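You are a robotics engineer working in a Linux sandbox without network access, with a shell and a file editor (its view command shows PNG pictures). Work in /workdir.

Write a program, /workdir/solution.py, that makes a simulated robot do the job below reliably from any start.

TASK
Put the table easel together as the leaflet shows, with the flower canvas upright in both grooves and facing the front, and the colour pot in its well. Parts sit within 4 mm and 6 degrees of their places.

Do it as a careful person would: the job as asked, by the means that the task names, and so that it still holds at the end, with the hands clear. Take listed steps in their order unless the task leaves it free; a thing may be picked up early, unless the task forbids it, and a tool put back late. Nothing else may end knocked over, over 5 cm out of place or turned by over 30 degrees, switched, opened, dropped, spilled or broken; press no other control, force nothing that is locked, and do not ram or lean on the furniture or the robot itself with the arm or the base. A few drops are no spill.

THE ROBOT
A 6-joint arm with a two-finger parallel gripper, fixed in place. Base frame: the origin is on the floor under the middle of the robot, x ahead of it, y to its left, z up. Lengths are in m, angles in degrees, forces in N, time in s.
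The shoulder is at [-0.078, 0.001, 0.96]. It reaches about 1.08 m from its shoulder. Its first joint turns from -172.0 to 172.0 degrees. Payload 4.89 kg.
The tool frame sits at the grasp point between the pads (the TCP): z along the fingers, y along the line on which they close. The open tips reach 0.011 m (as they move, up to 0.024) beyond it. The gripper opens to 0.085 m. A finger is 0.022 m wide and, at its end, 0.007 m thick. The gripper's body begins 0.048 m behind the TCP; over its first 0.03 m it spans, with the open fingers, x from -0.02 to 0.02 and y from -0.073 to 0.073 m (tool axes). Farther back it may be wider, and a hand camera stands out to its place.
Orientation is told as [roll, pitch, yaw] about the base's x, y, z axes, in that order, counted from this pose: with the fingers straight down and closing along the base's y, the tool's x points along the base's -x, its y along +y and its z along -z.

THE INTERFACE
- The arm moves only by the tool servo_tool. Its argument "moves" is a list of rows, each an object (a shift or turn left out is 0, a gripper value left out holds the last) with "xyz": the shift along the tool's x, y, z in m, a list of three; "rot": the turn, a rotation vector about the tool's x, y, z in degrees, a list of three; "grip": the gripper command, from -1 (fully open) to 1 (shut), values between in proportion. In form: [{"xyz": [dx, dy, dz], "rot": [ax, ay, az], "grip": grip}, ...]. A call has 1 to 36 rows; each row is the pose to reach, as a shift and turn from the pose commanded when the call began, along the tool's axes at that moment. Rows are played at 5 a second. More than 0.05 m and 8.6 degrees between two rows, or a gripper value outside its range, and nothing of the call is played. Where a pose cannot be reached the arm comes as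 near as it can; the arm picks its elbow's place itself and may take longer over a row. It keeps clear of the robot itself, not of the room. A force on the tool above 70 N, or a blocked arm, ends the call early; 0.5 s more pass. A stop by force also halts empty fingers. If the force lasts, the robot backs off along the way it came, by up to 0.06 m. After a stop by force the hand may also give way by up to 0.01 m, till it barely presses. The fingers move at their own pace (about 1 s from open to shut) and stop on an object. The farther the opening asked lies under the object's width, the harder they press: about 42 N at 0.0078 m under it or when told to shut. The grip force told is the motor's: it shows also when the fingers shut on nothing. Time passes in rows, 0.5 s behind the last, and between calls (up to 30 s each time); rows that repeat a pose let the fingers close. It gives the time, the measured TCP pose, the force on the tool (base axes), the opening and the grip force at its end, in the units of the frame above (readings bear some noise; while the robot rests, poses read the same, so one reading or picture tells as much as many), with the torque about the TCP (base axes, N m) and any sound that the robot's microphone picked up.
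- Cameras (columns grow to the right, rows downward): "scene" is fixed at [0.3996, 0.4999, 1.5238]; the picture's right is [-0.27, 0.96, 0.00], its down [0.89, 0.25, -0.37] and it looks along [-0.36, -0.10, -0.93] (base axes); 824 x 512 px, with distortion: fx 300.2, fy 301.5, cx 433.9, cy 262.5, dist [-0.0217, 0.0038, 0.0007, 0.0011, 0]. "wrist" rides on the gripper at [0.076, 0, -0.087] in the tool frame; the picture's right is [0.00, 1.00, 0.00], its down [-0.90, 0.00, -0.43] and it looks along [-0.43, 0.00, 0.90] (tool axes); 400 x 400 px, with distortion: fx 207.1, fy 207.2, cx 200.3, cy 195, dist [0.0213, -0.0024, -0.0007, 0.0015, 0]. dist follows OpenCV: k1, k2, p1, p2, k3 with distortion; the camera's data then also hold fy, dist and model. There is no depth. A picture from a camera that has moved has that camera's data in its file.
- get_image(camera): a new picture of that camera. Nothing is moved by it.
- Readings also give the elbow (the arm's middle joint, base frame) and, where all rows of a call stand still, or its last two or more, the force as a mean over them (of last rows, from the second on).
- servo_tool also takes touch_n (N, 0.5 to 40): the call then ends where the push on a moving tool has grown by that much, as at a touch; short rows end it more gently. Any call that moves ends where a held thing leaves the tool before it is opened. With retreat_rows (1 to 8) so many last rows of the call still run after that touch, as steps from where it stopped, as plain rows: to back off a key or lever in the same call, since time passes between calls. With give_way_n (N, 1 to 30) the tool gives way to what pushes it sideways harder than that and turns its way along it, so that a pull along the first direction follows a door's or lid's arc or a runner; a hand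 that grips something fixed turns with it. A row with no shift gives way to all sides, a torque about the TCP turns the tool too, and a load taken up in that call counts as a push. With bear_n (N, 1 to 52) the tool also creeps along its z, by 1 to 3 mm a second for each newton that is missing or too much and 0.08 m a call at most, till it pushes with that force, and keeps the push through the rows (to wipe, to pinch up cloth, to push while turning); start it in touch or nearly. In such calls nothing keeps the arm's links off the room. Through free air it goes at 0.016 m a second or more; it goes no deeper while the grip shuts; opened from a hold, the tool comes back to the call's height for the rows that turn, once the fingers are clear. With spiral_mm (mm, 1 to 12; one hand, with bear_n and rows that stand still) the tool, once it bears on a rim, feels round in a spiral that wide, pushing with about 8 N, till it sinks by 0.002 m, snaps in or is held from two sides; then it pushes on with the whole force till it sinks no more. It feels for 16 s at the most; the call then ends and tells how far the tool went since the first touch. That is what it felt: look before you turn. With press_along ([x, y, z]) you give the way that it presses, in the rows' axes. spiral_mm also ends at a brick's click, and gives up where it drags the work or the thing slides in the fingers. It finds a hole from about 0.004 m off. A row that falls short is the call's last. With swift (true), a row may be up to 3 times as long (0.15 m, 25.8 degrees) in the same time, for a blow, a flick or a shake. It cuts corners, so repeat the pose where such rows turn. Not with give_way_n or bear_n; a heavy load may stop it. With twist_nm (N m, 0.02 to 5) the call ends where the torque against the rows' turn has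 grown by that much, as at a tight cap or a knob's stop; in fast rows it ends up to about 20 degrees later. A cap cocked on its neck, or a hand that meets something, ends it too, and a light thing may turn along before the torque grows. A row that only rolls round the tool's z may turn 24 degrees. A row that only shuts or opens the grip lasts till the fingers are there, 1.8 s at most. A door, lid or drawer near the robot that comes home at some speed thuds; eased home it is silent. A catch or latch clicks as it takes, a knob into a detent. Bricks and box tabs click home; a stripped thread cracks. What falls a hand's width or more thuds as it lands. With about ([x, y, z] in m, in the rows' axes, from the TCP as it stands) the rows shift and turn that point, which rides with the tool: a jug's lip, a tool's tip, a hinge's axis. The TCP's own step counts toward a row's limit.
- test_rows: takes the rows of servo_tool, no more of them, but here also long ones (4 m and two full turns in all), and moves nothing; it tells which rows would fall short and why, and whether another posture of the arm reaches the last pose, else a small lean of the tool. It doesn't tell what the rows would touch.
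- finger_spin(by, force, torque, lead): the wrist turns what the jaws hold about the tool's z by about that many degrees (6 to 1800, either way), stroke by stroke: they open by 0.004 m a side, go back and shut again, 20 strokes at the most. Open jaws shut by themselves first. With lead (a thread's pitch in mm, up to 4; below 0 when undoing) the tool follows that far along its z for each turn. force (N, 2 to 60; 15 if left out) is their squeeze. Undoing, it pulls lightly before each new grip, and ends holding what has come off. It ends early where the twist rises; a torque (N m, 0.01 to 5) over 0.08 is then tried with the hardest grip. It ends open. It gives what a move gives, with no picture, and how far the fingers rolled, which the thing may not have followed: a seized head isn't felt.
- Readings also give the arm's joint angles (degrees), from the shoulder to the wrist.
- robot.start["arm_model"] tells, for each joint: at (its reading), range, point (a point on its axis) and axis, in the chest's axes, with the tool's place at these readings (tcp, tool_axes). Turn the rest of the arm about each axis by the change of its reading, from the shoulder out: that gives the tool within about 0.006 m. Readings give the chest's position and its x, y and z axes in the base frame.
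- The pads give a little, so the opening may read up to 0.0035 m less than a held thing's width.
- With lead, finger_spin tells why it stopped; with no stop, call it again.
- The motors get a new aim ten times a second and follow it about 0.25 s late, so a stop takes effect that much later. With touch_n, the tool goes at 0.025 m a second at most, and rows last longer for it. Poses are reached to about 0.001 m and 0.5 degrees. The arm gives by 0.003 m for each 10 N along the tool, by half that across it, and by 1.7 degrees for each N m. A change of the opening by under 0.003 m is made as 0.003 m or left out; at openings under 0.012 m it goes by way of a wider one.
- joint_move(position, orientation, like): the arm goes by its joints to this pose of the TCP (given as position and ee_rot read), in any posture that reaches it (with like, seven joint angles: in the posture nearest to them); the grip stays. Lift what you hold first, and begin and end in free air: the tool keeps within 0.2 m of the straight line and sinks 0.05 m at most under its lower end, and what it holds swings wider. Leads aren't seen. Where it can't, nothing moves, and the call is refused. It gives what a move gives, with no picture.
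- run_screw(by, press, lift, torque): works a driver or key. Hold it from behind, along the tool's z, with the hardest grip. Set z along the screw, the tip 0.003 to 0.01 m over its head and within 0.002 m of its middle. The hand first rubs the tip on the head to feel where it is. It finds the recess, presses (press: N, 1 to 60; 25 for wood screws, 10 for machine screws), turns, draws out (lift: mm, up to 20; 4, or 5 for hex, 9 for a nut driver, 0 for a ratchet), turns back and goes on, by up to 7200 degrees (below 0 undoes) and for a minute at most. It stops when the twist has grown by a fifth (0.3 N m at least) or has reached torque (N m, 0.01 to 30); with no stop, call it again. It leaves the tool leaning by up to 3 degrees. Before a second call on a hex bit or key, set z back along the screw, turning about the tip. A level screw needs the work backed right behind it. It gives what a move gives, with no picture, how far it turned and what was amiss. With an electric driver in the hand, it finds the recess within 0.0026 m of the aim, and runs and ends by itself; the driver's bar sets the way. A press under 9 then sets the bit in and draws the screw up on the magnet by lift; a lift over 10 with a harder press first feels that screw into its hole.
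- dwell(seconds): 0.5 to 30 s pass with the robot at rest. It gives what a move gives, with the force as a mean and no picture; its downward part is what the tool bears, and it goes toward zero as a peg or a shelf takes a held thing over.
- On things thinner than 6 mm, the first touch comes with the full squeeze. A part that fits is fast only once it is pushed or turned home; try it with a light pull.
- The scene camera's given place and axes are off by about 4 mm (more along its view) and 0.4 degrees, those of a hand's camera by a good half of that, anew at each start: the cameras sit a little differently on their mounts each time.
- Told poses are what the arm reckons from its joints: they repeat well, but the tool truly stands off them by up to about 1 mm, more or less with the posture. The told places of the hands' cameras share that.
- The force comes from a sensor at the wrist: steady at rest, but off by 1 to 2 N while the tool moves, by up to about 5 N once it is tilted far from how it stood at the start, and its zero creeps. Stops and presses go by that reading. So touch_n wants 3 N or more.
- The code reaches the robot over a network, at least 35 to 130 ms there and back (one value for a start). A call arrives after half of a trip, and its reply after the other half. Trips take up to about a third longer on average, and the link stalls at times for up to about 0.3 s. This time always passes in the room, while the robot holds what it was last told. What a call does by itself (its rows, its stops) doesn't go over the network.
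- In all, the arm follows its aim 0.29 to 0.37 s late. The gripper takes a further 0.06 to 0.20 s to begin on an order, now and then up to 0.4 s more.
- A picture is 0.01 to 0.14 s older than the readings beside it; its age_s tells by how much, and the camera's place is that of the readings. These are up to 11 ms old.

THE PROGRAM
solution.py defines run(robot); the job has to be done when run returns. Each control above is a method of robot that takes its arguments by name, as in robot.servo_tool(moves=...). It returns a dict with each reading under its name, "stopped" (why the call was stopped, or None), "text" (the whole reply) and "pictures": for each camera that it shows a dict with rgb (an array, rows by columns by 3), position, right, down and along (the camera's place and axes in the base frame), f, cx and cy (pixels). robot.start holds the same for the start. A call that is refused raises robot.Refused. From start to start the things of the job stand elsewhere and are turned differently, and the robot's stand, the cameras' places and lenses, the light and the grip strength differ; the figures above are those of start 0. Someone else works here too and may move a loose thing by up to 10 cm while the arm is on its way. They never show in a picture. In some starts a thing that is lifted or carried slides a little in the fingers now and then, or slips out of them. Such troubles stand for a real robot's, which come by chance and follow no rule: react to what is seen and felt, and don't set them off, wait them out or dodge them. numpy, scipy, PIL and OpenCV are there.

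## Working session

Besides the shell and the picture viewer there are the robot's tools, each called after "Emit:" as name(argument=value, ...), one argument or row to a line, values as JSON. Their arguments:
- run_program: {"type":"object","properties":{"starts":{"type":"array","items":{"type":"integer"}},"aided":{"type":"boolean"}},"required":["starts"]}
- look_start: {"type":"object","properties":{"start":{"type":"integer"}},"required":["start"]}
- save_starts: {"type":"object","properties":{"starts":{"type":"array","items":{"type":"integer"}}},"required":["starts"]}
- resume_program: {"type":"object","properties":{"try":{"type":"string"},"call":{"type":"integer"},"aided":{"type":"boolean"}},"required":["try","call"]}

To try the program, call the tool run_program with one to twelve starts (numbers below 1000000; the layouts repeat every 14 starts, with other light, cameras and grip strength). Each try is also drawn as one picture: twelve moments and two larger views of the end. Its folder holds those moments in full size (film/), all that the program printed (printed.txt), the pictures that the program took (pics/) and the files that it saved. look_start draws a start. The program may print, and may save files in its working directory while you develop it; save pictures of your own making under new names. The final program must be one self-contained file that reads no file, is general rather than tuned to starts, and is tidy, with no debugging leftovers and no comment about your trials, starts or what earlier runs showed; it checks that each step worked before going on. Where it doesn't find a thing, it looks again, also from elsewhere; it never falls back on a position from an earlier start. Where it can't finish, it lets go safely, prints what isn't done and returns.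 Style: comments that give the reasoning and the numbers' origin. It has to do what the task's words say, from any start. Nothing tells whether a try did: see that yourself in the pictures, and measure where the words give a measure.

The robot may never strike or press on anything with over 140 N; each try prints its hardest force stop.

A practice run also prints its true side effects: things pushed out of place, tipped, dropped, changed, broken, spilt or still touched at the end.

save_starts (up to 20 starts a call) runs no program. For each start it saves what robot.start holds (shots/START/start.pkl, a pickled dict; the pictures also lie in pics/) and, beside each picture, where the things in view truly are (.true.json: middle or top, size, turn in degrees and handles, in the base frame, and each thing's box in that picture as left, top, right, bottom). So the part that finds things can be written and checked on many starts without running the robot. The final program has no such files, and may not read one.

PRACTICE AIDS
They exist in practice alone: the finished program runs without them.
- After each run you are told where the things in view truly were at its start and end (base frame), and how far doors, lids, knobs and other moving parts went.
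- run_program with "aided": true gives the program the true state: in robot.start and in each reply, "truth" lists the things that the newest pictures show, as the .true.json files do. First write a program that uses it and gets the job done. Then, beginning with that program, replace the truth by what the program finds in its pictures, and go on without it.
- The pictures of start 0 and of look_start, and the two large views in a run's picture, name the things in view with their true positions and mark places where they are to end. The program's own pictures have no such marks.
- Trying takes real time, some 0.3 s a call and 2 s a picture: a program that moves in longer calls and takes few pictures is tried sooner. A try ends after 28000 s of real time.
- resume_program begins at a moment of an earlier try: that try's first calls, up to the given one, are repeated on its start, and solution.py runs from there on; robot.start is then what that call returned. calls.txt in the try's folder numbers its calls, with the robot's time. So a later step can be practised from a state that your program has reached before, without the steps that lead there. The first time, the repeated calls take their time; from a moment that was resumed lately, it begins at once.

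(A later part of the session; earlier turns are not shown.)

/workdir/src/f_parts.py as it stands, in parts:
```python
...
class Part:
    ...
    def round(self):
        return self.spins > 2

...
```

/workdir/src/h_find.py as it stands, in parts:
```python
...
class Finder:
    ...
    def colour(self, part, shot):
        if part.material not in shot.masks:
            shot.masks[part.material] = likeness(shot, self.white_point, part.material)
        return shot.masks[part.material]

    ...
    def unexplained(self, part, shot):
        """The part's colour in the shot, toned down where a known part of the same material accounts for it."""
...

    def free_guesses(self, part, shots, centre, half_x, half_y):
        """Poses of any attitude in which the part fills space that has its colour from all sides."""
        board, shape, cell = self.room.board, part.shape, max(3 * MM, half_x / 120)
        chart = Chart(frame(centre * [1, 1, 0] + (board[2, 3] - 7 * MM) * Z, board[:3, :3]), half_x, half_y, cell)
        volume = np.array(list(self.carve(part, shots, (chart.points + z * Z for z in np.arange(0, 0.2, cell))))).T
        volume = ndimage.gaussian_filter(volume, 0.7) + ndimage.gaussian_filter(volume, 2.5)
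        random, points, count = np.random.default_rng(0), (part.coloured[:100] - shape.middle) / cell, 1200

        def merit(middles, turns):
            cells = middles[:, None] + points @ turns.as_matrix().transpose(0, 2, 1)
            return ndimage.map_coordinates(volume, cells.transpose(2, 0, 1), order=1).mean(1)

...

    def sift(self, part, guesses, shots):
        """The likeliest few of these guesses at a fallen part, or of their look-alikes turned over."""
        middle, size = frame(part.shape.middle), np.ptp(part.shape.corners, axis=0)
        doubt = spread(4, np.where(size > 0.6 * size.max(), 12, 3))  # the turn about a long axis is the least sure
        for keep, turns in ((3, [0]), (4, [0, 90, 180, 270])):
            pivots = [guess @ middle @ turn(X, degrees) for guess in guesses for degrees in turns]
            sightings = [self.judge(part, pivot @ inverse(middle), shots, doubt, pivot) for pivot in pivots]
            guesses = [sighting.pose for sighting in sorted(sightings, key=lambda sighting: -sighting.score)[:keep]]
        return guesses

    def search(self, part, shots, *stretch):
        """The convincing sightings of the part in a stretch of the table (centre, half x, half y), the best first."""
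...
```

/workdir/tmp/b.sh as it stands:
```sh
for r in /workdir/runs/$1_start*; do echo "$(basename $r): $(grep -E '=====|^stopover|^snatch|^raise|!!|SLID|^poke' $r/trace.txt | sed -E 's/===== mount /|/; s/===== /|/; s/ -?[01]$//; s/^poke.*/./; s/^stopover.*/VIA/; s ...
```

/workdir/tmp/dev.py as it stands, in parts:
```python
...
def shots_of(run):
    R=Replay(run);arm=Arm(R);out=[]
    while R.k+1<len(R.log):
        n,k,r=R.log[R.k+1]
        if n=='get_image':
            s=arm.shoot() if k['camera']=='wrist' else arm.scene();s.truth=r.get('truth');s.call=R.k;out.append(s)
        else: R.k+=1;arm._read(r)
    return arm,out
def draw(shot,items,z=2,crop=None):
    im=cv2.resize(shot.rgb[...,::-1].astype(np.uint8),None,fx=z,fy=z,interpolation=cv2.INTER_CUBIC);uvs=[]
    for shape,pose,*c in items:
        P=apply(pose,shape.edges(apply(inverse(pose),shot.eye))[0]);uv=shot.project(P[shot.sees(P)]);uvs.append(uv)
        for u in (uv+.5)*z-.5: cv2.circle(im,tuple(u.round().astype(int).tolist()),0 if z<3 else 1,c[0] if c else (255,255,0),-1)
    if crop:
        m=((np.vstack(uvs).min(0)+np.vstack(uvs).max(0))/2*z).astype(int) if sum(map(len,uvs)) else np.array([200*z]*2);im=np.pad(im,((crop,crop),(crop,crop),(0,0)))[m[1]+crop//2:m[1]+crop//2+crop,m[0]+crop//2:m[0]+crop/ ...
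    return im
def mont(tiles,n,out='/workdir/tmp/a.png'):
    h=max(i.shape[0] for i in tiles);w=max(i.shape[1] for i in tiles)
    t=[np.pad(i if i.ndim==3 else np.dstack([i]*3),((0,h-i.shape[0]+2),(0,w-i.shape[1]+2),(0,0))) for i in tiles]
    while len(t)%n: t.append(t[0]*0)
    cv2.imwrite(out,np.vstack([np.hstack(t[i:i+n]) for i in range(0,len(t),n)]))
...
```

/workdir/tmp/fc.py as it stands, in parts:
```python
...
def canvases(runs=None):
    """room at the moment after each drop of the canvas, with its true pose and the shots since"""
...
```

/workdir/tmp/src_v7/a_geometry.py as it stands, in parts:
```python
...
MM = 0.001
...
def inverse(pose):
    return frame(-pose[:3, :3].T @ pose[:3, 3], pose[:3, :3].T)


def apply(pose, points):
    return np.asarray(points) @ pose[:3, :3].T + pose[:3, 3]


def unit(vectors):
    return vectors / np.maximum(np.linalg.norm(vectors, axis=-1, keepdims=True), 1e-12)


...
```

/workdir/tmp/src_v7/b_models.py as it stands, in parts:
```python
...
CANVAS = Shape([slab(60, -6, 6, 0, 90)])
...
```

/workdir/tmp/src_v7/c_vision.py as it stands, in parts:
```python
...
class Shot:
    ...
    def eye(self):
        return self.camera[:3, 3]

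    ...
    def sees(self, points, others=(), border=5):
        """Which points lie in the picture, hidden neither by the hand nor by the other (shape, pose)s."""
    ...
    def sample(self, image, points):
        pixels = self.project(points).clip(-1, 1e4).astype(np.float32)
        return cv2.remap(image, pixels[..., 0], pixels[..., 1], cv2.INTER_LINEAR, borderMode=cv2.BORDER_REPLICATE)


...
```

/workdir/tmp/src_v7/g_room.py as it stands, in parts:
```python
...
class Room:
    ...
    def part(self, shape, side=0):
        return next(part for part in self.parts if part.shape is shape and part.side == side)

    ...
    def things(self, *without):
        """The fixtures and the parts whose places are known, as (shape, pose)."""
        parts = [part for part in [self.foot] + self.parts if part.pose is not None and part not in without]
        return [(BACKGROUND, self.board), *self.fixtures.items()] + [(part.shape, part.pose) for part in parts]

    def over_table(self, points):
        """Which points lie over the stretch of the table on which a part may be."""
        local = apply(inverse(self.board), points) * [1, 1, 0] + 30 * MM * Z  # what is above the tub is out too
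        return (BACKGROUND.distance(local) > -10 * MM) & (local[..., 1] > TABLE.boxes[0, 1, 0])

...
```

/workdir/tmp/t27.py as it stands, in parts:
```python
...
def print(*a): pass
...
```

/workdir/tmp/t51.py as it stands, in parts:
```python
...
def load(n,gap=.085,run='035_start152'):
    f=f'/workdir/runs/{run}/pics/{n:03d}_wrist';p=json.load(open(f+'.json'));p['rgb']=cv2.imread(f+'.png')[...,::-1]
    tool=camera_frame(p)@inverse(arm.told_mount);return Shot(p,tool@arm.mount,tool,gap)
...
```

Emit:
resume_program(
  try="045_start310",
  call=116,
  aided=true,
)

```text
start 310: the program ran to its end; ended at 1836 s after 493 calls; force stops 0; side effects: none; picture: runs/050_start310/film.png
truly, at the start (base frame, m): easel post middle [0.255, 0.677, 0.834], turned 0.0 degrees; post knob middle [0.152, 0.73, 0.763], turned 147.0 degrees; easel post middle [0.185, 0.677, 0.834], turned 0.0 degrees; post knob middle [0.289, 0.76, 0.752], turned 174.0 degrees; easel ledge middle [0.245, 0.493, 0.759], turned 0.0 degrees; flower canvas middle [0.685, 0.652, 0.794], turned -90.0 degrees; clamp bar middle [0.785, 0.644, 0.757], turned 116.0 degrees; sealed colour pot middle [0.425, 0.482, 0.769], turned -77.0 degrees
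truly, at the end (base frame, m): easel post middle [0.373, 0.647, 0.84], turned 0.0 degrees; post knob middle [0.152, 0.73, 0.763], turned 147.0 degrees; easel post middle [0.517, 0.647, 0.84], turned -30.0 degrees; post knob middle [0.289, 0.76, 0.752], turned 174.0 degrees; easel ledge middle [0.445, 0.623, 0.795], turned 1.0 degrees; flower canvas middle [0.445, 0.648, 0.844], turned 1.0 degrees; clamp bar middle [0.786, 0.644, 0.757], turned 113.0 degrees; sealed colour pot middle [0.425, 0.482, 0.769], turned -77.0 degrees; easel foot middle [0.445, 0.64, 0.767], turned 0.0 degrees; easel work board middle [0.445, 0.587, 0.759], turned 0.0 degrees; painting shirt middle [0.386, 0.935, 0.776], its own corners (two of the hem, then the upper outer ends) [[0.39, 0.856, 0.745], [0.382, 0.928, 0.745], [0.484, 0.984, 0.745], [0.309, 0.88, 0.745]], the middle of its top edge [0.409, 1.019, 0.749], 21% lying open; washing tub middle [0.395, 0.932, 0.782], turned 0.0 degrees
Trouble: the canvas did not come up.
Trouble: the canvas is not to be found.
Trouble: the canvas did not come down on the board.
Trouble: stopped in row 7: the held thing left the tool; the commanded pose is now the measured one.
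```

Emit:
resume_program(
  try="045_start315",
  call=116,
  aided=true,
)

```text
start 315: the program ran to its end; ended at 489 s after 78 calls; force stops 0; side effects: none; picture: runs/051_start315/film.png
truly, at the start (base frame, m): easel post middle [0.305, 0.577, 0.834], turned 0.0 degrees; post knob middle [0.171, 0.406, 0.763], turned -36.0 degrees; easel post middle [0.235, 0.577, 0.834], turned 0.0 degrees; post knob middle [0.294, 0.54, 0.763], turned -15.0 degrees; easel ledge middle [0.295, 0.393, 0.759], turned 0.0 degrees; flower canvas middle [0.735, 0.552, 0.794], turned -90.0 degrees; clamp bar middle [0.749, 0.395, 0.759], turned 35.0 degrees; sealed colour pot middle [0.499, 0.379, 0.769], turned 16.0 degrees
truly, at the end (base frame, m): easel post middle [0.567, 0.547, 0.84], turned -12.0 degrees; post knob middle [0.171, 0.406, 0.763], turned -36.0 degrees; easel post middle [0.423, 0.547, 0.84], turned -15.0 degrees; post knob middle [0.294, 0.54, 0.763], turned -15.0 degrees; easel ledge middle [0.495, 0.523, 0.795], turned 0.0 degrees; flower canvas middle [0.495, 0.547, 0.844], turned 0.0 degrees; clamp bar middle [0.749, 0.395, 0.759], turned 35.0 degrees; sealed colour pot middle [0.499, 0.379, 0.769], turned 16.0 degrees; easel foot middle [0.495, 0.539, 0.767], turned 0.0 degrees; easel work board middle [0.495, 0.487, 0.759], turned 0.0 degrees
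```

Emit:
resume_program(
  try="045_start321",
  call=116,
  aided=true,
)

```text
start 321: the program ran to its end; ended at 635 s after 124 calls; force stops 0; side effects: none; picture: runs/052_start321/film.png
truly, at the start (base frame, m): easel post middle [0.482, 0.617, 0.834], turned -45.0 degrees; post knob middle [0.313, 0.708, 0.754], turned -163.0 degrees; easel post middle [0.433, 0.666, 0.834], turned -45.0 degrees; post knob middle [0.578, 0.646, 0.754], turned -173.0 degrees; easel ledge middle [0.36, 0.464, 0.759], turned 124.0 degrees; flower canvas middle [0.769, 0.295, 0.794], turned -135.0 degrees; clamp bar middle [0.864, 0.27, 0.759], turned 53.0 degrees; sealed colour pot middle [0.489, 0.355, 0.769], turned -45.0 degrees
truly, at the end (base frame, m): easel post middle [0.545, 0.511, 0.84], turned -56.0 degrees; post knob middle [0.313, 0.708, 0.754], turned -163.0 degrees; easel post middle [0.646, 0.41, 0.84], turned -56.0 degrees; easel ledge middle [0.579, 0.444, 0.795], turned -45.0 degrees; flower canvas middle [0.596, 0.461, 0.844], turned -45.0 degrees; clamp bar middle [0.864, 0.27, 0.759], turned 53.0 degrees; sealed colour pot middle [0.489, 0.355, 0.769], turned -45.0 degrees; easel foot middle [0.59, 0.456, 0.767], turned -45.0 degrees; easel work board middle [0.553, 0.419, 0.759], turned -45.0 degrees
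truly, parts that move: white kit box right side turns from 90 (shut) to 0 (open) degrees: 0 at the start, 0 to 0 on the way, 0 at the end; white kit box right front ear turns from 90 (shut) to 0 (open) degrees: -0 at the start, -0 to -0 on the way, -0 at the end; white kit box right back ear turns from 90 (shut) to 0 (open) degrees: 0 at the start, 0 to 0 on the way, 0 at the end; white kit box right lid wing turns from 90 (shut) to 0 (open) degrees: 0 at the start, 0 to 0 on the way, 0 at the end
```

```bash
cd /workdir && for n in 048 049 050 051 052; do bash tmp/b.sh $n; done; grep -h "^paint\|^truth2\|^stopover\|^direct" runs/04[89]*/trace.txt runs/05[012]*/trace.txt | cut -c1-130
```

```text
048_start312: |_m canvasVIAVIA.|_m clamp bar
049_start311: |_m canvasVIAVIASLID0.16[ 2.4 -0.1 2. -0.2 -1.5 -0.2]SLID0.19[ 1.2 0.1 -4. 0.2 -0.3 0.2].....|_m clamp bar
050_start310: |_m canvasVIASLID0.11[-0.9 0.1 2.3 -0.4 -2.8 0.2]VIA!the canvas did not come up.!the canvas is not to be found.|_m canvasVIASLID0.20[ 0.6 -0.3 0.2 0.5 2.8 -0.6]VIAVIASLID0.28[-0.3 0. 12.8 0.2 -7.9 0.5]!the canvas did not come down on the board.|_m canvas!stopped in row 7: the held thing left the tool; t|_m canvasVIASLID0.10[-3.2 -0. 0.8 0.4 1.5 -0.3]VIA.|_m clamp bar
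051_start315: |_m canvasVIAVIASLID0.11[-0.3 0.2 2.3 -0. -3.4 -0.3].|_m clamp bar
052_start321: |_m canvasVIAVIAVIAVIA.|_m clamp bar
paint [0. 0. 0. 0.]
stopover 21.1886807263591 45.067175810921334 0.07448451137371877 0
truth2 at [744.8 550.4 814.9] tilt 83.3 yaw -75.3 ERR [ 3.8 -1.6 -6.1] true tilt 95 yaw -71.0
paint [ 0.  10.1  0.  11.1]
stopover 6.504876941788921 45.04723227033892 45.00958572982844 0
truth2 at [633.8 455.5 809.6] tilt 90.3 yaw -146.4 ERR [-0.2 -0.5  0.6] true tilt 90 yaw 120.0
paint [18.   0.  11.7  0. ]
direct 0.08691457311138759 0.13084244826311184 0.07448451137861194
truth2 at [444.2 447.6 794.5] tilt 0.1 yaw 29.6 ERR [ 0.2 -0.4  0.5] true tilt 0 yaw 30.0
paint [0. 0. 0. 0.]
stopover 21.96425993457593 59.23248470709433 0.07247406240796711 0
truth2 at [589.4 660.8 930.3] tilt 107.6 yaw -79.5 ERR [ 1.4  0.8 -0.7] true tilt 73 yaw -80.0
paint [0.  7.4 0.  7.1]
stopover 6.499850924082416 45.013438815369184 44.928991906736194 0
truth2 at [393.2 547.6 809.3] tilt 90.1 yaw 161.6 ERR [0.2 0.6 0.3] true tilt 90 yaw 150.0
truth2 at [292.9 547.  818.9] tilt 2.0 yaw 30.2 ERR [-1.1  0.  -3.1] true tilt 0 yaw 30.0
paint [12.3  0.   9.   0. ]
direct 0.1688855458762858 0.15455594279694082 0.07247406240796711
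truth2 at [297.  548.2 794.7] tilt 0.6 yaw 29.7 ERR [1.  1.2 0.7] true tilt 1 yaw 29.0
truth2 at [444.7 697.4 871.7] tilt 0.1 yaw -0.0 ERR [-0.3  0.4  3.7] true tilt 0 yaw 0.0
paint [30.9  0.  19.1  0. ]
stopover 26.306370342255573 47.49606941270133 0.05282408893511958 0
truth2 at [723.5 646.4 820.9] tilt 89.4 yaw -86.3 ERR [-3.5 -2.6  0.9] true tilt 87 yaw -90.0
truth2 at [598.6 501.9 832.5] tilt 85.4 yaw -145.5 ERR [ 2.6  0.9 -2.5] true tilt 87 yaw -107.0
paint [ 0.  11.2  0.  12.7]
stopover 1.0425382394356857 0.12085402553398084 0.05282408893511958 0
paint [11.7  0.  12.8  0. ]
stopover 1.712400515915268 0.1569728396135823 0.05282408893511958 0
truth2 at [591.4 503.2 835.3] tilt 87.7 yaw -146.2 ERR [2.4 3.2 1.3] true tilt 90 yaw 114.0
truth2 at [492.7 495.4 835.8] tilt 93.1 yaw 69.2 ERR [-0.3  1.4 -1.2] true tilt 93 yaw 72.0
paint [10.6  0.   9.5  0. ]
stopover 1.0528902471660297 0.2531836364744743 0.05282408893511958 0
truth2 at [493.9 498.6 833.5] tilt 90.5 yaw 103.7 ERR [-0.1  1.6 -1.5] true tilt 90 yaw 148.0
paint [11.6  0.  11.1  0. ]
stopover 9.098973068522074 45.044634892261854 44.959867185080284 0
truth2 at [342.3 497.6 809.4] tilt 90.2 yaw 53.3 ERR [-1.7  0.6  0.4] true tilt 90 yaw 149.0
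truth2 at [348.9 509.4 814.6] tilt 76.5 yaw -122.2 ERR [-2.1 -1.6  4.6] true tilt 90 yaw -2.0
paint [23.1  0.  14.3  0. ]
direct 1.1270970410698387 0.3095364594434813 0.05256995703658056
truth2 at [322.1 516.4 794.4] tilt 0.5 yaw -149.3 ERR [-0.9  0.4  0.4] true tilt 0 yaw -149.0
paint [ 0.  30.4  0.  19.9]
stopover 16.089400310360624 35.840292735642265 0.05282408893511958 0
truth2 at [358.1 478.9 812.4] tilt 89.6 yaw -146.0 ERR [-1.9  0.9 -0.6] true tilt 90 yaw -147.0
truth2 at [345.1 499.2 836.5] tilt 88.4 yaw -105.4 ERR [ 1.1  2.2 -2.5] true tilt 90 yaw 73.0
paint [11.5  0.   9.6  0. ]
stopover 7.0898925541625 45.05181613238129 44.982424367032934 0
truth2 at [342.4 498.6 809.4] tilt 89.9 yaw 164.8 ERR [-0.6  0.6  0.4] true tilt 90 yaw -36.0
paint [18.5  0.  12.5  0. ]
direct 0.4656344196182602 0.46578309702665216 0.052604420779671056
truth2 at [293.8 499.2 794.5] tilt 0.2 yaw -30.1 ERR [-1.2  1.2  0.5] true tilt 0 yaw -30.0
paint [ 0.  28.9  0.  19.3]
stopover 22.183931335632536 65.81929596404004 0.029215227373833263 0
truth2 at [403.3 350.2 797. ] tilt 90.2 yaw -92.9 ERR [-0.7 -0.8 -3. ] true tilt 90 yaw -94.0
paint [10.3  0.  12.1  0. ]
stopover 7.205333443135811 44.87455684894398 44.97807174865477 0
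truth2 at [344.2 403.2 808.9] tilt 89.8 yaw -107.5 ERR [ 0.2  0.2 -0.1] true tilt 90 yaw -61.0
truth2 at [296.5 397.2 819.4] tilt 1.9 yaw 150.3 ERR [ 2.5  0.2 -1.6] true tilt 0 yaw 150.0
paint [0. 0. 0. 0.]
paint [30.   0.  19.2  0. ]
direct 0.6054279659492964 0.19086852289818962 0.029215227386308426
truth2 at [294.1 398.8 794. ] tilt 0.2 yaw 149.6 ERR [0.1 0.8 0. ] true tilt 0 yaw 150.0
paint [15.8  0.  24.8  0. ]
stopover 22.124969442084396 61.35697467380838 0.01674900903142401 0
truth2 at [493.  447.4 835. ] tilt 119.5 yaw 105.9 ERR [-0.   0.4 -0. ] true tilt 119 yaw 107.0
paint [7.9 0.  7.3 0. ]
stopover 1.0202139353350004 0.016143740278113602 0.01674900903142401 0
truth2 at [454.9 390.4 833.3] tilt 90.2 yaw -153.2 ERR [ 0.9  0.4 -1.7] true tilt 90 yaw 146.0
paint [0.  7.3 0.  7.7]
stopover 2.9083498018524088 0.03350484180143741 0.01674900903142401 0
truth2 at [454.  389.8 832.7] tilt 90.1 yaw 167.9 ERR [ 1.  -0.2 -1.3] true tilt 90 yaw 135.0
paint [7.9 0.  7.  0. ]
stopover 7.16392165795056 44.98958686371152 45.0132949124831 0
truth2 at [455.7 390.6 809. ] tilt 90.2 yaw 9.9 ERR [ 0.7 -0.4  0. ] true tilt 90 yaw 136.0
paint [0. 0. 0. 0.]
paint [26.6  0.  17.2  0. ]
direct 0.5015443359675149 0.30576324580727193 0.01674900903142401
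truth2 at [419.6 426.6 793.4] tilt 0.2 yaw 104.4 ERR [ 0.6  0.6 -0.6] true tilt 0 yaw 104.0
```

```bash
cd /workdir && grep -n "^!!\|^=====\|^stopover\|^direct\|^hold\|^truth " runs/050_start310/trace.txt | cut -c1-170 | head -60; n=$(grep -n "did not come up" runs/050_start310/trace.txt | cut -d: -f1); sed -n "$((n-16)),$((n+12))p" runs/050_start310/trace.txt | cut -c1-230
```

```text
2:===== _m canvas 0
64:stopover 26.306370342255573 47.49606941270133 0.05282408893511958 0
78:truth at [726.  648.5 818.5] tilt 87.2 yaw -90.4 ERR [-1.  -0.5 -1.5] true tilt 87 yaw -90.0
83:truth at [593.6 498.6 837. ] tilt 90.0 yaw -63.2 ERR [-2.4 -2.4  2. ] true tilt 87 yaw -107.0
84:hold SLID 0.11 px still 0.51 [-0.9  0.1  2.3 -0.4 -2.8  0.2]
164:stopover 1.0425382394356857 0.12085402553398084 0.05282408893511958 0
177:!! Trouble: the canvas did not come up.
1061:!! Trouble: the canvas is not to be found.
1074:===== _m canvas 0
1737:stopover 1.712400515915268 0.1569728396135823 0.05282408893511958 0
1751:truth at [587.4 501.  834.8] tilt 89.8 yaw -91.2 ERR [-1.6  1.   0.8] true tilt 90 yaw 114.0
1756:truth at [493.7 498.7 837.6] tilt 90.1 yaw -8.0 ERR [0.7 4.7 0.6] true tilt 93 yaw 72.0
1757:hold SLID 0.20 px still 0.73 [ 0.6 -0.3  0.2  0.5  2.8 -0.6]
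1842:stopover 1.0528902471660297 0.2531836364744743 0.05282408893511958 0
1856:truth at [493.  498.3 835. ] tilt 89.7 yaw -81.2 ERR [-1.   1.3  0. ] true tilt 90 yaw 148.0
1861:truth at [343.6 498.3 837.6] tilt 90.2 yaw -2.1 ERR [-0.4  1.3 -1.4] true tilt 90 yaw -67.0
1862:hold  0.02 px still 0.85 [ 0.2 -0.2  0.6 -0.3 -0.7 -0. ]
1947:stopover 9.098973068522074 45.044634892261854 44.959867185080284 0
1960:truth at [342.3 497.8 809.3] tilt 90.0 yaw -39.2 ERR [-1.7  0.8  0.3] true tilt 90 yaw 149.0
1965:truth at [341.7 497.9 833.7] tilt 90.2 yaw 5.4 ERR [ -9.3 -13.1  23.7] true tilt 90 yaw -2.0
1966:hold SLID 0.28 px still 0.05 [-0.3  0.  12.8  0.2 -7.9  0.5]
1971:truth at [294.3 498.  822.4] tilt 0.2 yaw -179.8 ERR [-5.7 -0.  -1.6] true tilt 14 yaw -179.0
1972:hold  0.02 px still 1.02 [-4.7  0.1 -3.   0.3  2.1  0.2]
1974:!! Trouble: the canvas did not come down on the board.
1997:===== _m canvas 0
2081:direct 1.1270970410698387 0.3095364594434813 0.05256995703658056
2094:truth at [321.8 516.2 794.4] tilt 0.7 yaw -149.0 ERR [-1.2  0.2  0.4] true tilt 0 yaw -149.0
2099:truth at [321.8 516.6 819.7] tilt 0.7 yaw -149.2 ERR [-1.2  0.6  0.7] true tilt 0 yaw -149.0
2100:hold  0.01 px still 0.85 [-0.  -0.  -0.1  0.1 -0.  -0. ]
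2102:!! Trouble: stopped in row 7: the held thing left the tool; the commanded pose is now the measured one.
2760:===== _m canvas 0
2840:stopover 16.089400310360624 35.840292735642265 0.05282408893511958 0
2854:truth at [359.5 480.1 813.3] tilt 90.5 yaw -147.1 ERR [-0.5  2.1  0.3] true tilt 90 yaw -147.0
2859:truth at [343.6 498.1 837.5] tilt 89.9 yaw 162.9 ERR [-0.4  1.1 -1.5] true tilt 90 yaw 73.0
2860:hold SLID 0.10 px still 0.62 [-3.2 -0.   0.8  0.4  1.5 -0.3]
2946:stopover 7.0898925541625 45.05181613238129 44.982424367032934 0
2959:truth at [342.4 498.5 809.3] tilt 89.9 yaw 162.6 ERR [-0.6  0.5  0.3] true tilt 90 yaw -36.0
2964:truth at [342.5 499.  834.8] tilt 89.9 yaw 158.0 ERR [-1.5  1.   0.8] true tilt 90 yaw -48.0
2965:hold  0.04 px still 0.96 [-0.1 -0.   0.9 -0.2 -3.  -0.4]
2968:truth at [293.6 498.2 822.4] tilt 0.2 yaw -30.2 ERR [-1.4  0.2 -0.6] true tilt 0 yaw -30.0
2969:hold  0.07 px still 0.74 [ 0.1  0.1  0.3  0.3 -0.8  0.4]
3006:direct 0.4656344196182602 0.46578309702665216 0.052604420779671056
3018:truth at [293.4 499.3 794.4] tilt 0.4 yaw -29.9 ERR [-1.6  1.3  0.4] true tilt 0 yaw -30.0
3023:truth at [293.5 498.9 819.8] tilt 0.4 yaw -30.2 ERR [-1.5  0.9  0.8] true tilt 0 yaw -30.0
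3024:hold  0.04 px still 0.94 [-0.1  0.   0.7 -0.2 -0.3 -0.1]
3027:truth at [443.  648.7 869.1] tilt 0.4 yaw 0.4 ERR [-2.   0.7  1.1] true tilt 0 yaw 1.0
3028:hold  0.06 px still 0.84 [-0.8  0.1 -3.8 -0.4 -5.6 -0. ]
3049:===== _m clamp bar 0
judge colour pot [42.7 53. ] [0. 0.] at [339.3 592.8 764.7] tilt 90.0 yaw -15.2 ERR [-85.7 110.8  -4.3] true tilt 0 yaw -77.0
judge colour pot [83.6 82.9 82.9] [97.4 99.2 95.8] at [423.4 482.9 769.1] tilt 0.0 yaw 0.1 ERR [-1.6  0.9  0.1] true tilt 0 yaw -77.0
paint [ 0.  11.2  0.  12.7]
stopover 1.0425382394356857 0.12085402553398084 0.05282408893511958 0
   #33 servo t=383.0 n=1 grip p=[0.618, 0.4972, 0.9653] r=[0.0, -14.8, 172.9] F=[-0.4, -1.0, -0.6] gap=0.0237  
   #34 servo t=388.4 n=23  p=[0.5876, 0.501, 0.9349] r=[0.0, -0.2, 29.8] F=[0.8, 0.1, -0.5] gap=0.0237  
   #35 picture 13
judge canvas [90.3] [100.] at [587.5 501.5 808.8] tilt 90.2 yaw -15.3 ERR [-1.5  1.5 -0.2] true tilt 90 yaw 90.0
judge canvas [80.4 94.2 94.6 88.8 86.1] [ 96.   99.6 100.  100.  100. ] at [587.6 501.2 808.9] tilt 90.0 yaw -49.6 ERR [-1.4  1.2 -0.1] true tilt 90 yaw 90.0
judge canvas [80.6 94.2 95.1 88.9 86.7] [ 96.   99.7 100.  100.  100. ] at [587.6 501.2 808.8] tilt 90.0 yaw -47.9 ERR [-1.4  1.2 -0.2] true tilt 90 yaw 90.0
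   #36 servo t=390.0 n=2  p=[0.5877, 0.501, 0.9348] r=[0.0, -0.2, 29.9] F=[0.5, 0.2, -0.7] gap=0.0237  
   #37 servo t=393.5 n=14 {'touch_n': 5} p=[0.5878, 0.5011, 0.88] r=[0.0, -0.2, 29.9] F=[0.1, 0.4, -1.1] gap=0.0237  
   #38 picture 14
judge canvas [90.8] [92.3] at [587.9 501.4 809. ] tilt 90.1 yaw -50.1 ERR [-1.1  1.4 -0. ] true tilt 90 yaw 90.0
   #39 servo t=395.0 n=1 grip p=[0.5877, 0.5011, 0.88] r=[0.1, -0.2, 29.9] F=[-0.2, 0.5, -0.5] gap=0.012  
   #40 servo t=396.9 n=7 {'touch_n': 10} p=[0.5876, 0.5008, 0.9038] r=[0.0, -0.2, 29.9] F=[0.4, 0.2, -1.0] gap=0.0 stopped in row 7: the held thing left the tool; the commanded pose is  
!! Trouble: the canvas did not come up.
   #41 servo t=397.8 n=1 grip p=[0.5877, 0.5009, 0.9038] r=[0.0, -0.2, 29.9] F=[0.3, 0.4, -1.2] gap=0.0  
   #42 servo t=398.8 n=1 grip p=[0.5877, 0.5008, 0.9038] r=[0.0, -0.2, 29.9] F=[0.4, 0.2, -1.2] gap=0.0  
   #43 servo t=402.2 n=12  p=[0.1738, 0.589, 1.0687] r=[0.1, 0.0, 90.1] F=[0.3, -0.5, -1.2] gap=0.0  
   #44 servo t=404.4 n=1 grip p=[0.1739, 0.589, 1.0687] r=[0.1, 0.0, 90.1] F=[0.2, -0.2, -0.9] gap=0.0853  
   #45 picture 15
   #46 servo t=406.9 n=8  p=[0.4446, 0.5882, 1.0683] r=[0.2, 0.0, 90.1] F=[0.3, 0.4, -0.9] gap=0.0853  
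   #47 picture 16
   #48 servo t=409.1 n=7  p=[0.6842, 0.5076, 1.052] r=[0.1, -14.8, 90.0] F=[0.2, 0.5, -0.5] gap=0.0853  
   #49 picture 17
judge clamp bar [96.  94.8] [98.2 97.5] at [785.4 647.1 754.3] tilt 10.4 yaw 113.7 ERR [-0.6  3.1 -2.7] true tilt 11 yaw 113.0
judge clamp bar [96.  95.6] [98.2 97.5] at [785.3 647.1 754.3] tilt 10.5 yaw 113.8 ERR [-0.7  3.1 -2.7] true tilt 11 yaw 113.0
judge right knob [89.4 89.8] [98.3 99.3] at [148.8 730.5 762.4] tilt 0.0 yaw 0.1 ERR [-3.2  0.5 -0.6] true tilt 0 yaw 147.0
```

```bash
cd /workdir && cat > tmp/t84.py <<'EOF'
exec(open('/workdir/tmp/fc.py').read())
# dataset: first sweeps after each loss of the canvas
D=[]
for run,room,c,F,pose,after,call in canvases():
    D.append((run,room,F,apply(pose,CANVAS.middle),after[:3]))
    if run.endswith('310'): keep=room,F
room,F=keep
L=pickle.load(open('/workdir/runs/050_start310/log.pkl','rb'))
class R2(Replay): pass
arm,S=shots_of('050_start310')
for s in S: s.camera=s.tool@room.arm.mount
T=open('/workdir/runs/050_start310/trace.txt').read().split('\n')
for k,l in enumerate(T):
    if 'did not come up' in l or 'left the tool; the commanded pose is now the measured one.' in l and l.startswith('!!'):
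        ns=[int(m.split()[-1])-1 for m in T[k:] if m.startswith('   #') and 'picture' in m][:3]
        t=[t for n in ns for t in S[n].truth if 'canvas' in t['name']][0];print(ns,t['centre'],t['tilt'])
        D.append(('050_%d'%k,room,F,np.array(t['centre']),[S[n] for n in ns]))
def test(tag):
    out=[];t=time.process_time()
    for run,room,F,mid,shots in D:
        c=room.part(CANVAS);c.pose=None;c.upset=True
        for s in shots: s.masks={}
        f=F.search(c,shots,apply(room.board,[0,.05,0]),.6,.28)
        d=[np.linalg.norm(apply(s.pose,CANVAS.middle)-mid)*1000 for s in f]
        out.append('%s:%s'%(run[-3:],'%.2f/%.0f'%(f[0].score,d[0]) if f else '-'))
    print(tag,' '.join(out),'%.0fs'%(time.process_time()-t),flush=True)
if __name__=='__main__':
    test('base')
    plain=likeness
    def likeness(shot,w,m):
        x=plain(shot,w,m)
        return cv2.morphologyEx(x,cv2.MORPH_CLOSE,np.ones((7,7))) if m=='canvas' else x
    test('closed')
    def carve(self, part, shots, layers):
        others, masks = self.room.things(part), [self.unexplained(part, shot) for shot in shots]
        floor=self.room.board[2,3]
        for points in layers:
            seen = np.array([shot.sees(points, others) for shot in shots])
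            colours = np.array([shot.sample(mask, points)*np.where(self.room.over_table(shot.eye+(points-shot.eye)*(shot.eye[2]-floor)/(shot.eye[2]-points[...,2:])),1,.4) for shot, mask in zip(shots, masks)])
            belief = np.where(seen, colours, 1).min(0) * np.array([0.15, 0.3, 1])[seen.sum(0).clip(0, 2)]
            yield belief * self.room.over_table(points)
    Finder.carve=carve
    test('closed+bg')
EOF
python3 tmp/t84.py
```

```text
[14, 15, 16] [0.589, 0.499, 0.809] 90
[141, 142, 143] [0.35, 0.472, 0.775] 90
base 308:0.55/282 309:0.63/438 310:0.61/365 311:0.91/0 312:0.87/0 313:0.62/256 314:0.58/62 315:0.55/335 316:0.83/1 321:0.61/199 176:0.61/325 101:0.67/421 128s
closed 308:0.57/282 309:0.64/222 310:0.89/1 311:0.91/0 312:0.87/0 313:0.64/259 314:0.65/325 315:0.56/330 316:0.83/1 321:0.65/203 176:0.64/323 101:0.69/421 121s
closed+bg 308:0.53/50 309:0.93/0 310:0.89/1 311:0.91/0 312:0.87/0 313:0.59/394 314:0.89/1 315:0.76/33 316:0.83/1 321:0.57/355 176:0.90/2 101:0.81/3 120s
```

```bash
cd /workdir && cat > tmp/t85.py <<'EOF'
__name__='x'
src=open('/workdir/tmp/t84.py').read();exec(src)
import textwrap
body=textwrap.dedent(src.split("if __name__=='__main__':\n")[1]).replace("test('base')","").replace("test('closed')","").replace("test('closed+bg')","")
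exec(body)
tiles=[]
for run,room,F,mid,shots in D:
    if run[-3:] not in ('308','313','315','321'): continue
    c=room.part(CANVAS);c.pose=None;c.upset=True
    for s in shots: s.masks={}
    st=(apply(room.board,[0,.05,0]),.6,.28)
    G=list(F.free_guesses(c,shots,*st));print(run,[round(np.linalg.norm(apply(g,CANVAS.middle)-mid)*1000) for g in G])
    f=F.search(c,shots,*st)
    for s in shots:
        t=draw(s,[(CANVAS,g,(0,0,255)) for g in G[:6]]+[(CANVAS,f[0].pose,(0,255,0))],1);tiles.append(np.vstack([t[:280],np.dstack([(F.colour(c,s)[:280]*255).astype(np.uint8)]*3)]))
mont([cv2.resize(t,None,fx=.8,fy=.8) for t in tiles],6)
EOF
python3 tmp/t85.py
```

```text
[14, 15, 16] [0.589, 0.499, 0.809] 90
[141, 142, 143] [0.35, 0.472, 0.775] 90
045_start308 [23, 26, 26, 21, 28, 22, 24, 25, 25, 28, 30, 28, 25, 31, 27, 23, 27, 27, 30, 25, 24, 25, 32, 14]
045_start313 [21, 21, 21, 18, 13, 19, 18, 16, 24, 21, 25, 13, 17, 14, 15, 17, 23, 17, 21, 21, 19, 17, 20, 19]
045_start315 [42, 44, 27, 40, 28, 28, 40, 38, 27, 44, 45, 25, 32, 22, 46, 30, 22, 20, 44, 30, 35, 31, 33, 31]
045_start321 [21, 25, 21, 22, 25, 24, 18, 24, 22, 21, 25, 24, 18, 22, 25, 23, 21, 19, 24, 22, 22, 26, 23, 18]
```

View /workdir/tmp/a.png

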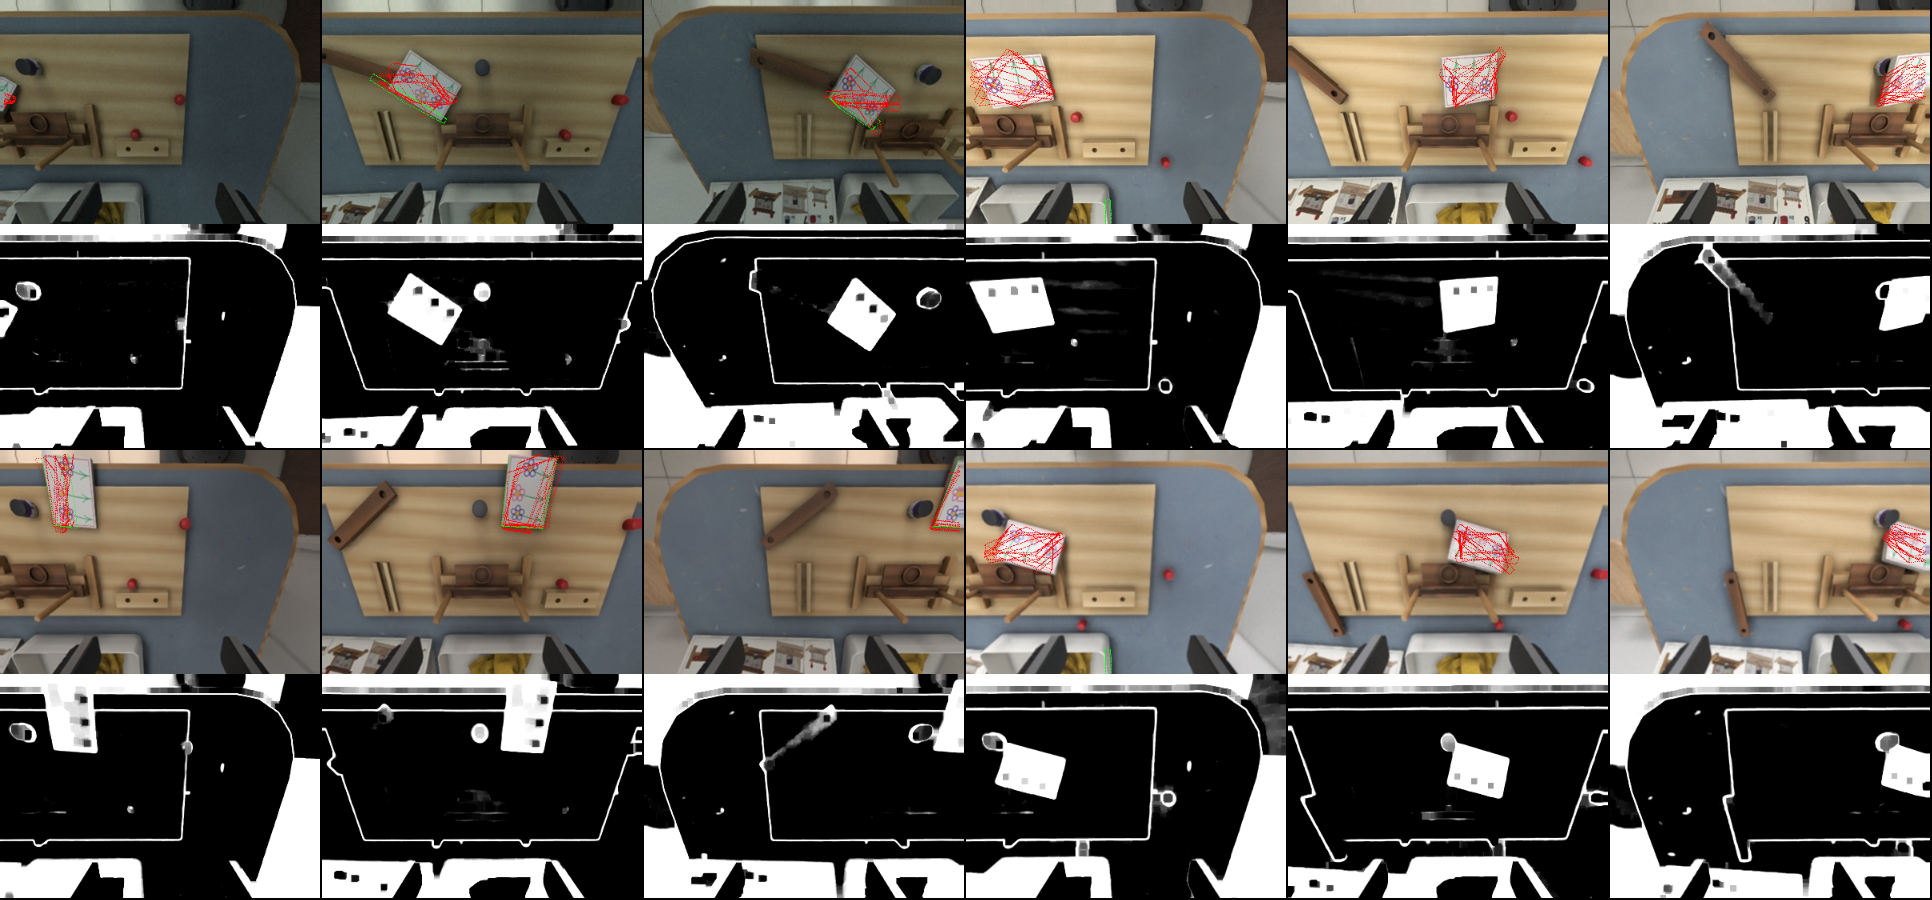

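```bash
cd /workdir && cat > tmp/t86.py <<'EOF'
__name__='x'
src=open('/workdir/tmp/t84.py').read();exec(src)
import textwrap,inspect
code=open('/workdir/src/h_find.py').read()
fg=textwrap.dedent(code[code.index('    def free_guesses'):code.index('    def sift')])
plain_like,plain_carve=likeness,Finder.carve
body=textwrap.dedent(src.split("if __name__=='__main__':\n")[1]).replace("test('base')","").replace("test('closed')","").replace("test('closed+bg')","")
exec(body);closed_like,bg_carve=likeness,Finder.carve
old="return ndimage.map_coordinates(volume, cells.transpose(2, 0, 1), order=1).mean(1)"
area=fg.replace(old,'''filled=ndimage.map_coordinates(volume, cells.transpose(2, 0, 1), order=1).mean(1)
        eyes=(apply(inverse(chart.pose),[s.eye for s in shots])-chart.local[0,0])/cell
        facing=np.abs((unit(eyes[:,None]-middles)*turns.apply(Y)).sum(2)).mean(0)
        return 1+(filled-1)*(.15+facing)''')
ring=fg.replace(old,'''filled=ndimage.map_coordinates(volume, cells.transpose(2, 0, 1), order=1).mean(1)
        cells = middles[:, None] + RING/cell @ turns.as_matrix().transpose(0, 2, 1)
        return filled-.8*ndimage.map_coordinates(volume, cells.transpose(2, 0, 1), order=1).mean(1)''')
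RING=np.array([(x,0,z) for x in np.linspace(-60,60,9) for z in (-53,53)]+[(x,0,z) for z in np.linspace(-45,45,7) for x in (-68,68)])*MM
which=sys.argv[1]
exec(dict(area=area,ring=ring)[which]);Finder.free_guesses=free_guesses
test(which+' closed bg')
likeness=plain_like;test(which+' bg')
Finder.carve=plain_carve;test(which)
EOF
(python3 tmp/t86.py area > tmp/o0.txt 2>&1 &) ; python3 tmp/t86.py ring > tmp/o1.txt 2>&1; sleep 20; tail -n 3 tmp/o0.txt tmp/o1.txt
```

```text
==> tmp/o0.txt <==
area closed bg 308:0.87/1 309:0.93/0 310:0.89/1 311:0.91/0 312:0.87/0 313:0.89/0 314:0.90/1 315:0.82/1 316:0.83/1 321:0.82/1 176:0.90/2 101:0.82/3 141s
area bg 308:0.78/1 309:0.91/0 310:0.76/1 311:0.91/0 312:0.87/0 313:0.80/0 314:0.73/1 315:0.74/1 316:0.83/1 321:0.74/1 176:0.90/2 101:0.74/3 134s
area 308:0.78/1 309:0.66/212 310:0.76/1 311:0.91/0 312:0.87/0 313:0.67/276 314:0.71/2 315:0.56/354 316:0.83/1 321:0.59/246 176:0.56/356 101:0.74/3 138s

==> tmp/o1.txt <==
ring closed bg 308:0.87/1 309:0.93/0 310:0.89/1 311:0.91/0 312:0.87/0 313:0.89/0 314:0.94/1 315:0.81/1 316:0.83/1 321:0.82/1 176:0.90/2 101:0.82/3 143s
ring bg 308:0.76/1 309:0.91/0 310:0.76/1 311:0.91/0 312:0.87/0 313:0.59/394 314:0.73/1 315:0.74/1 316:0.83/1 321:0.74/1 176:0.90/2 101:0.74/3 137s
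ring 308:0.78/1 309:0.64/291 310:0.76/1 311:0.91/0 312:0.87/0 313:0.62/277 314:0.70/2 315:0.74/1 316:0.83/1 321:0.74/1 176:0.90/2 101:0.74/3 130s
```

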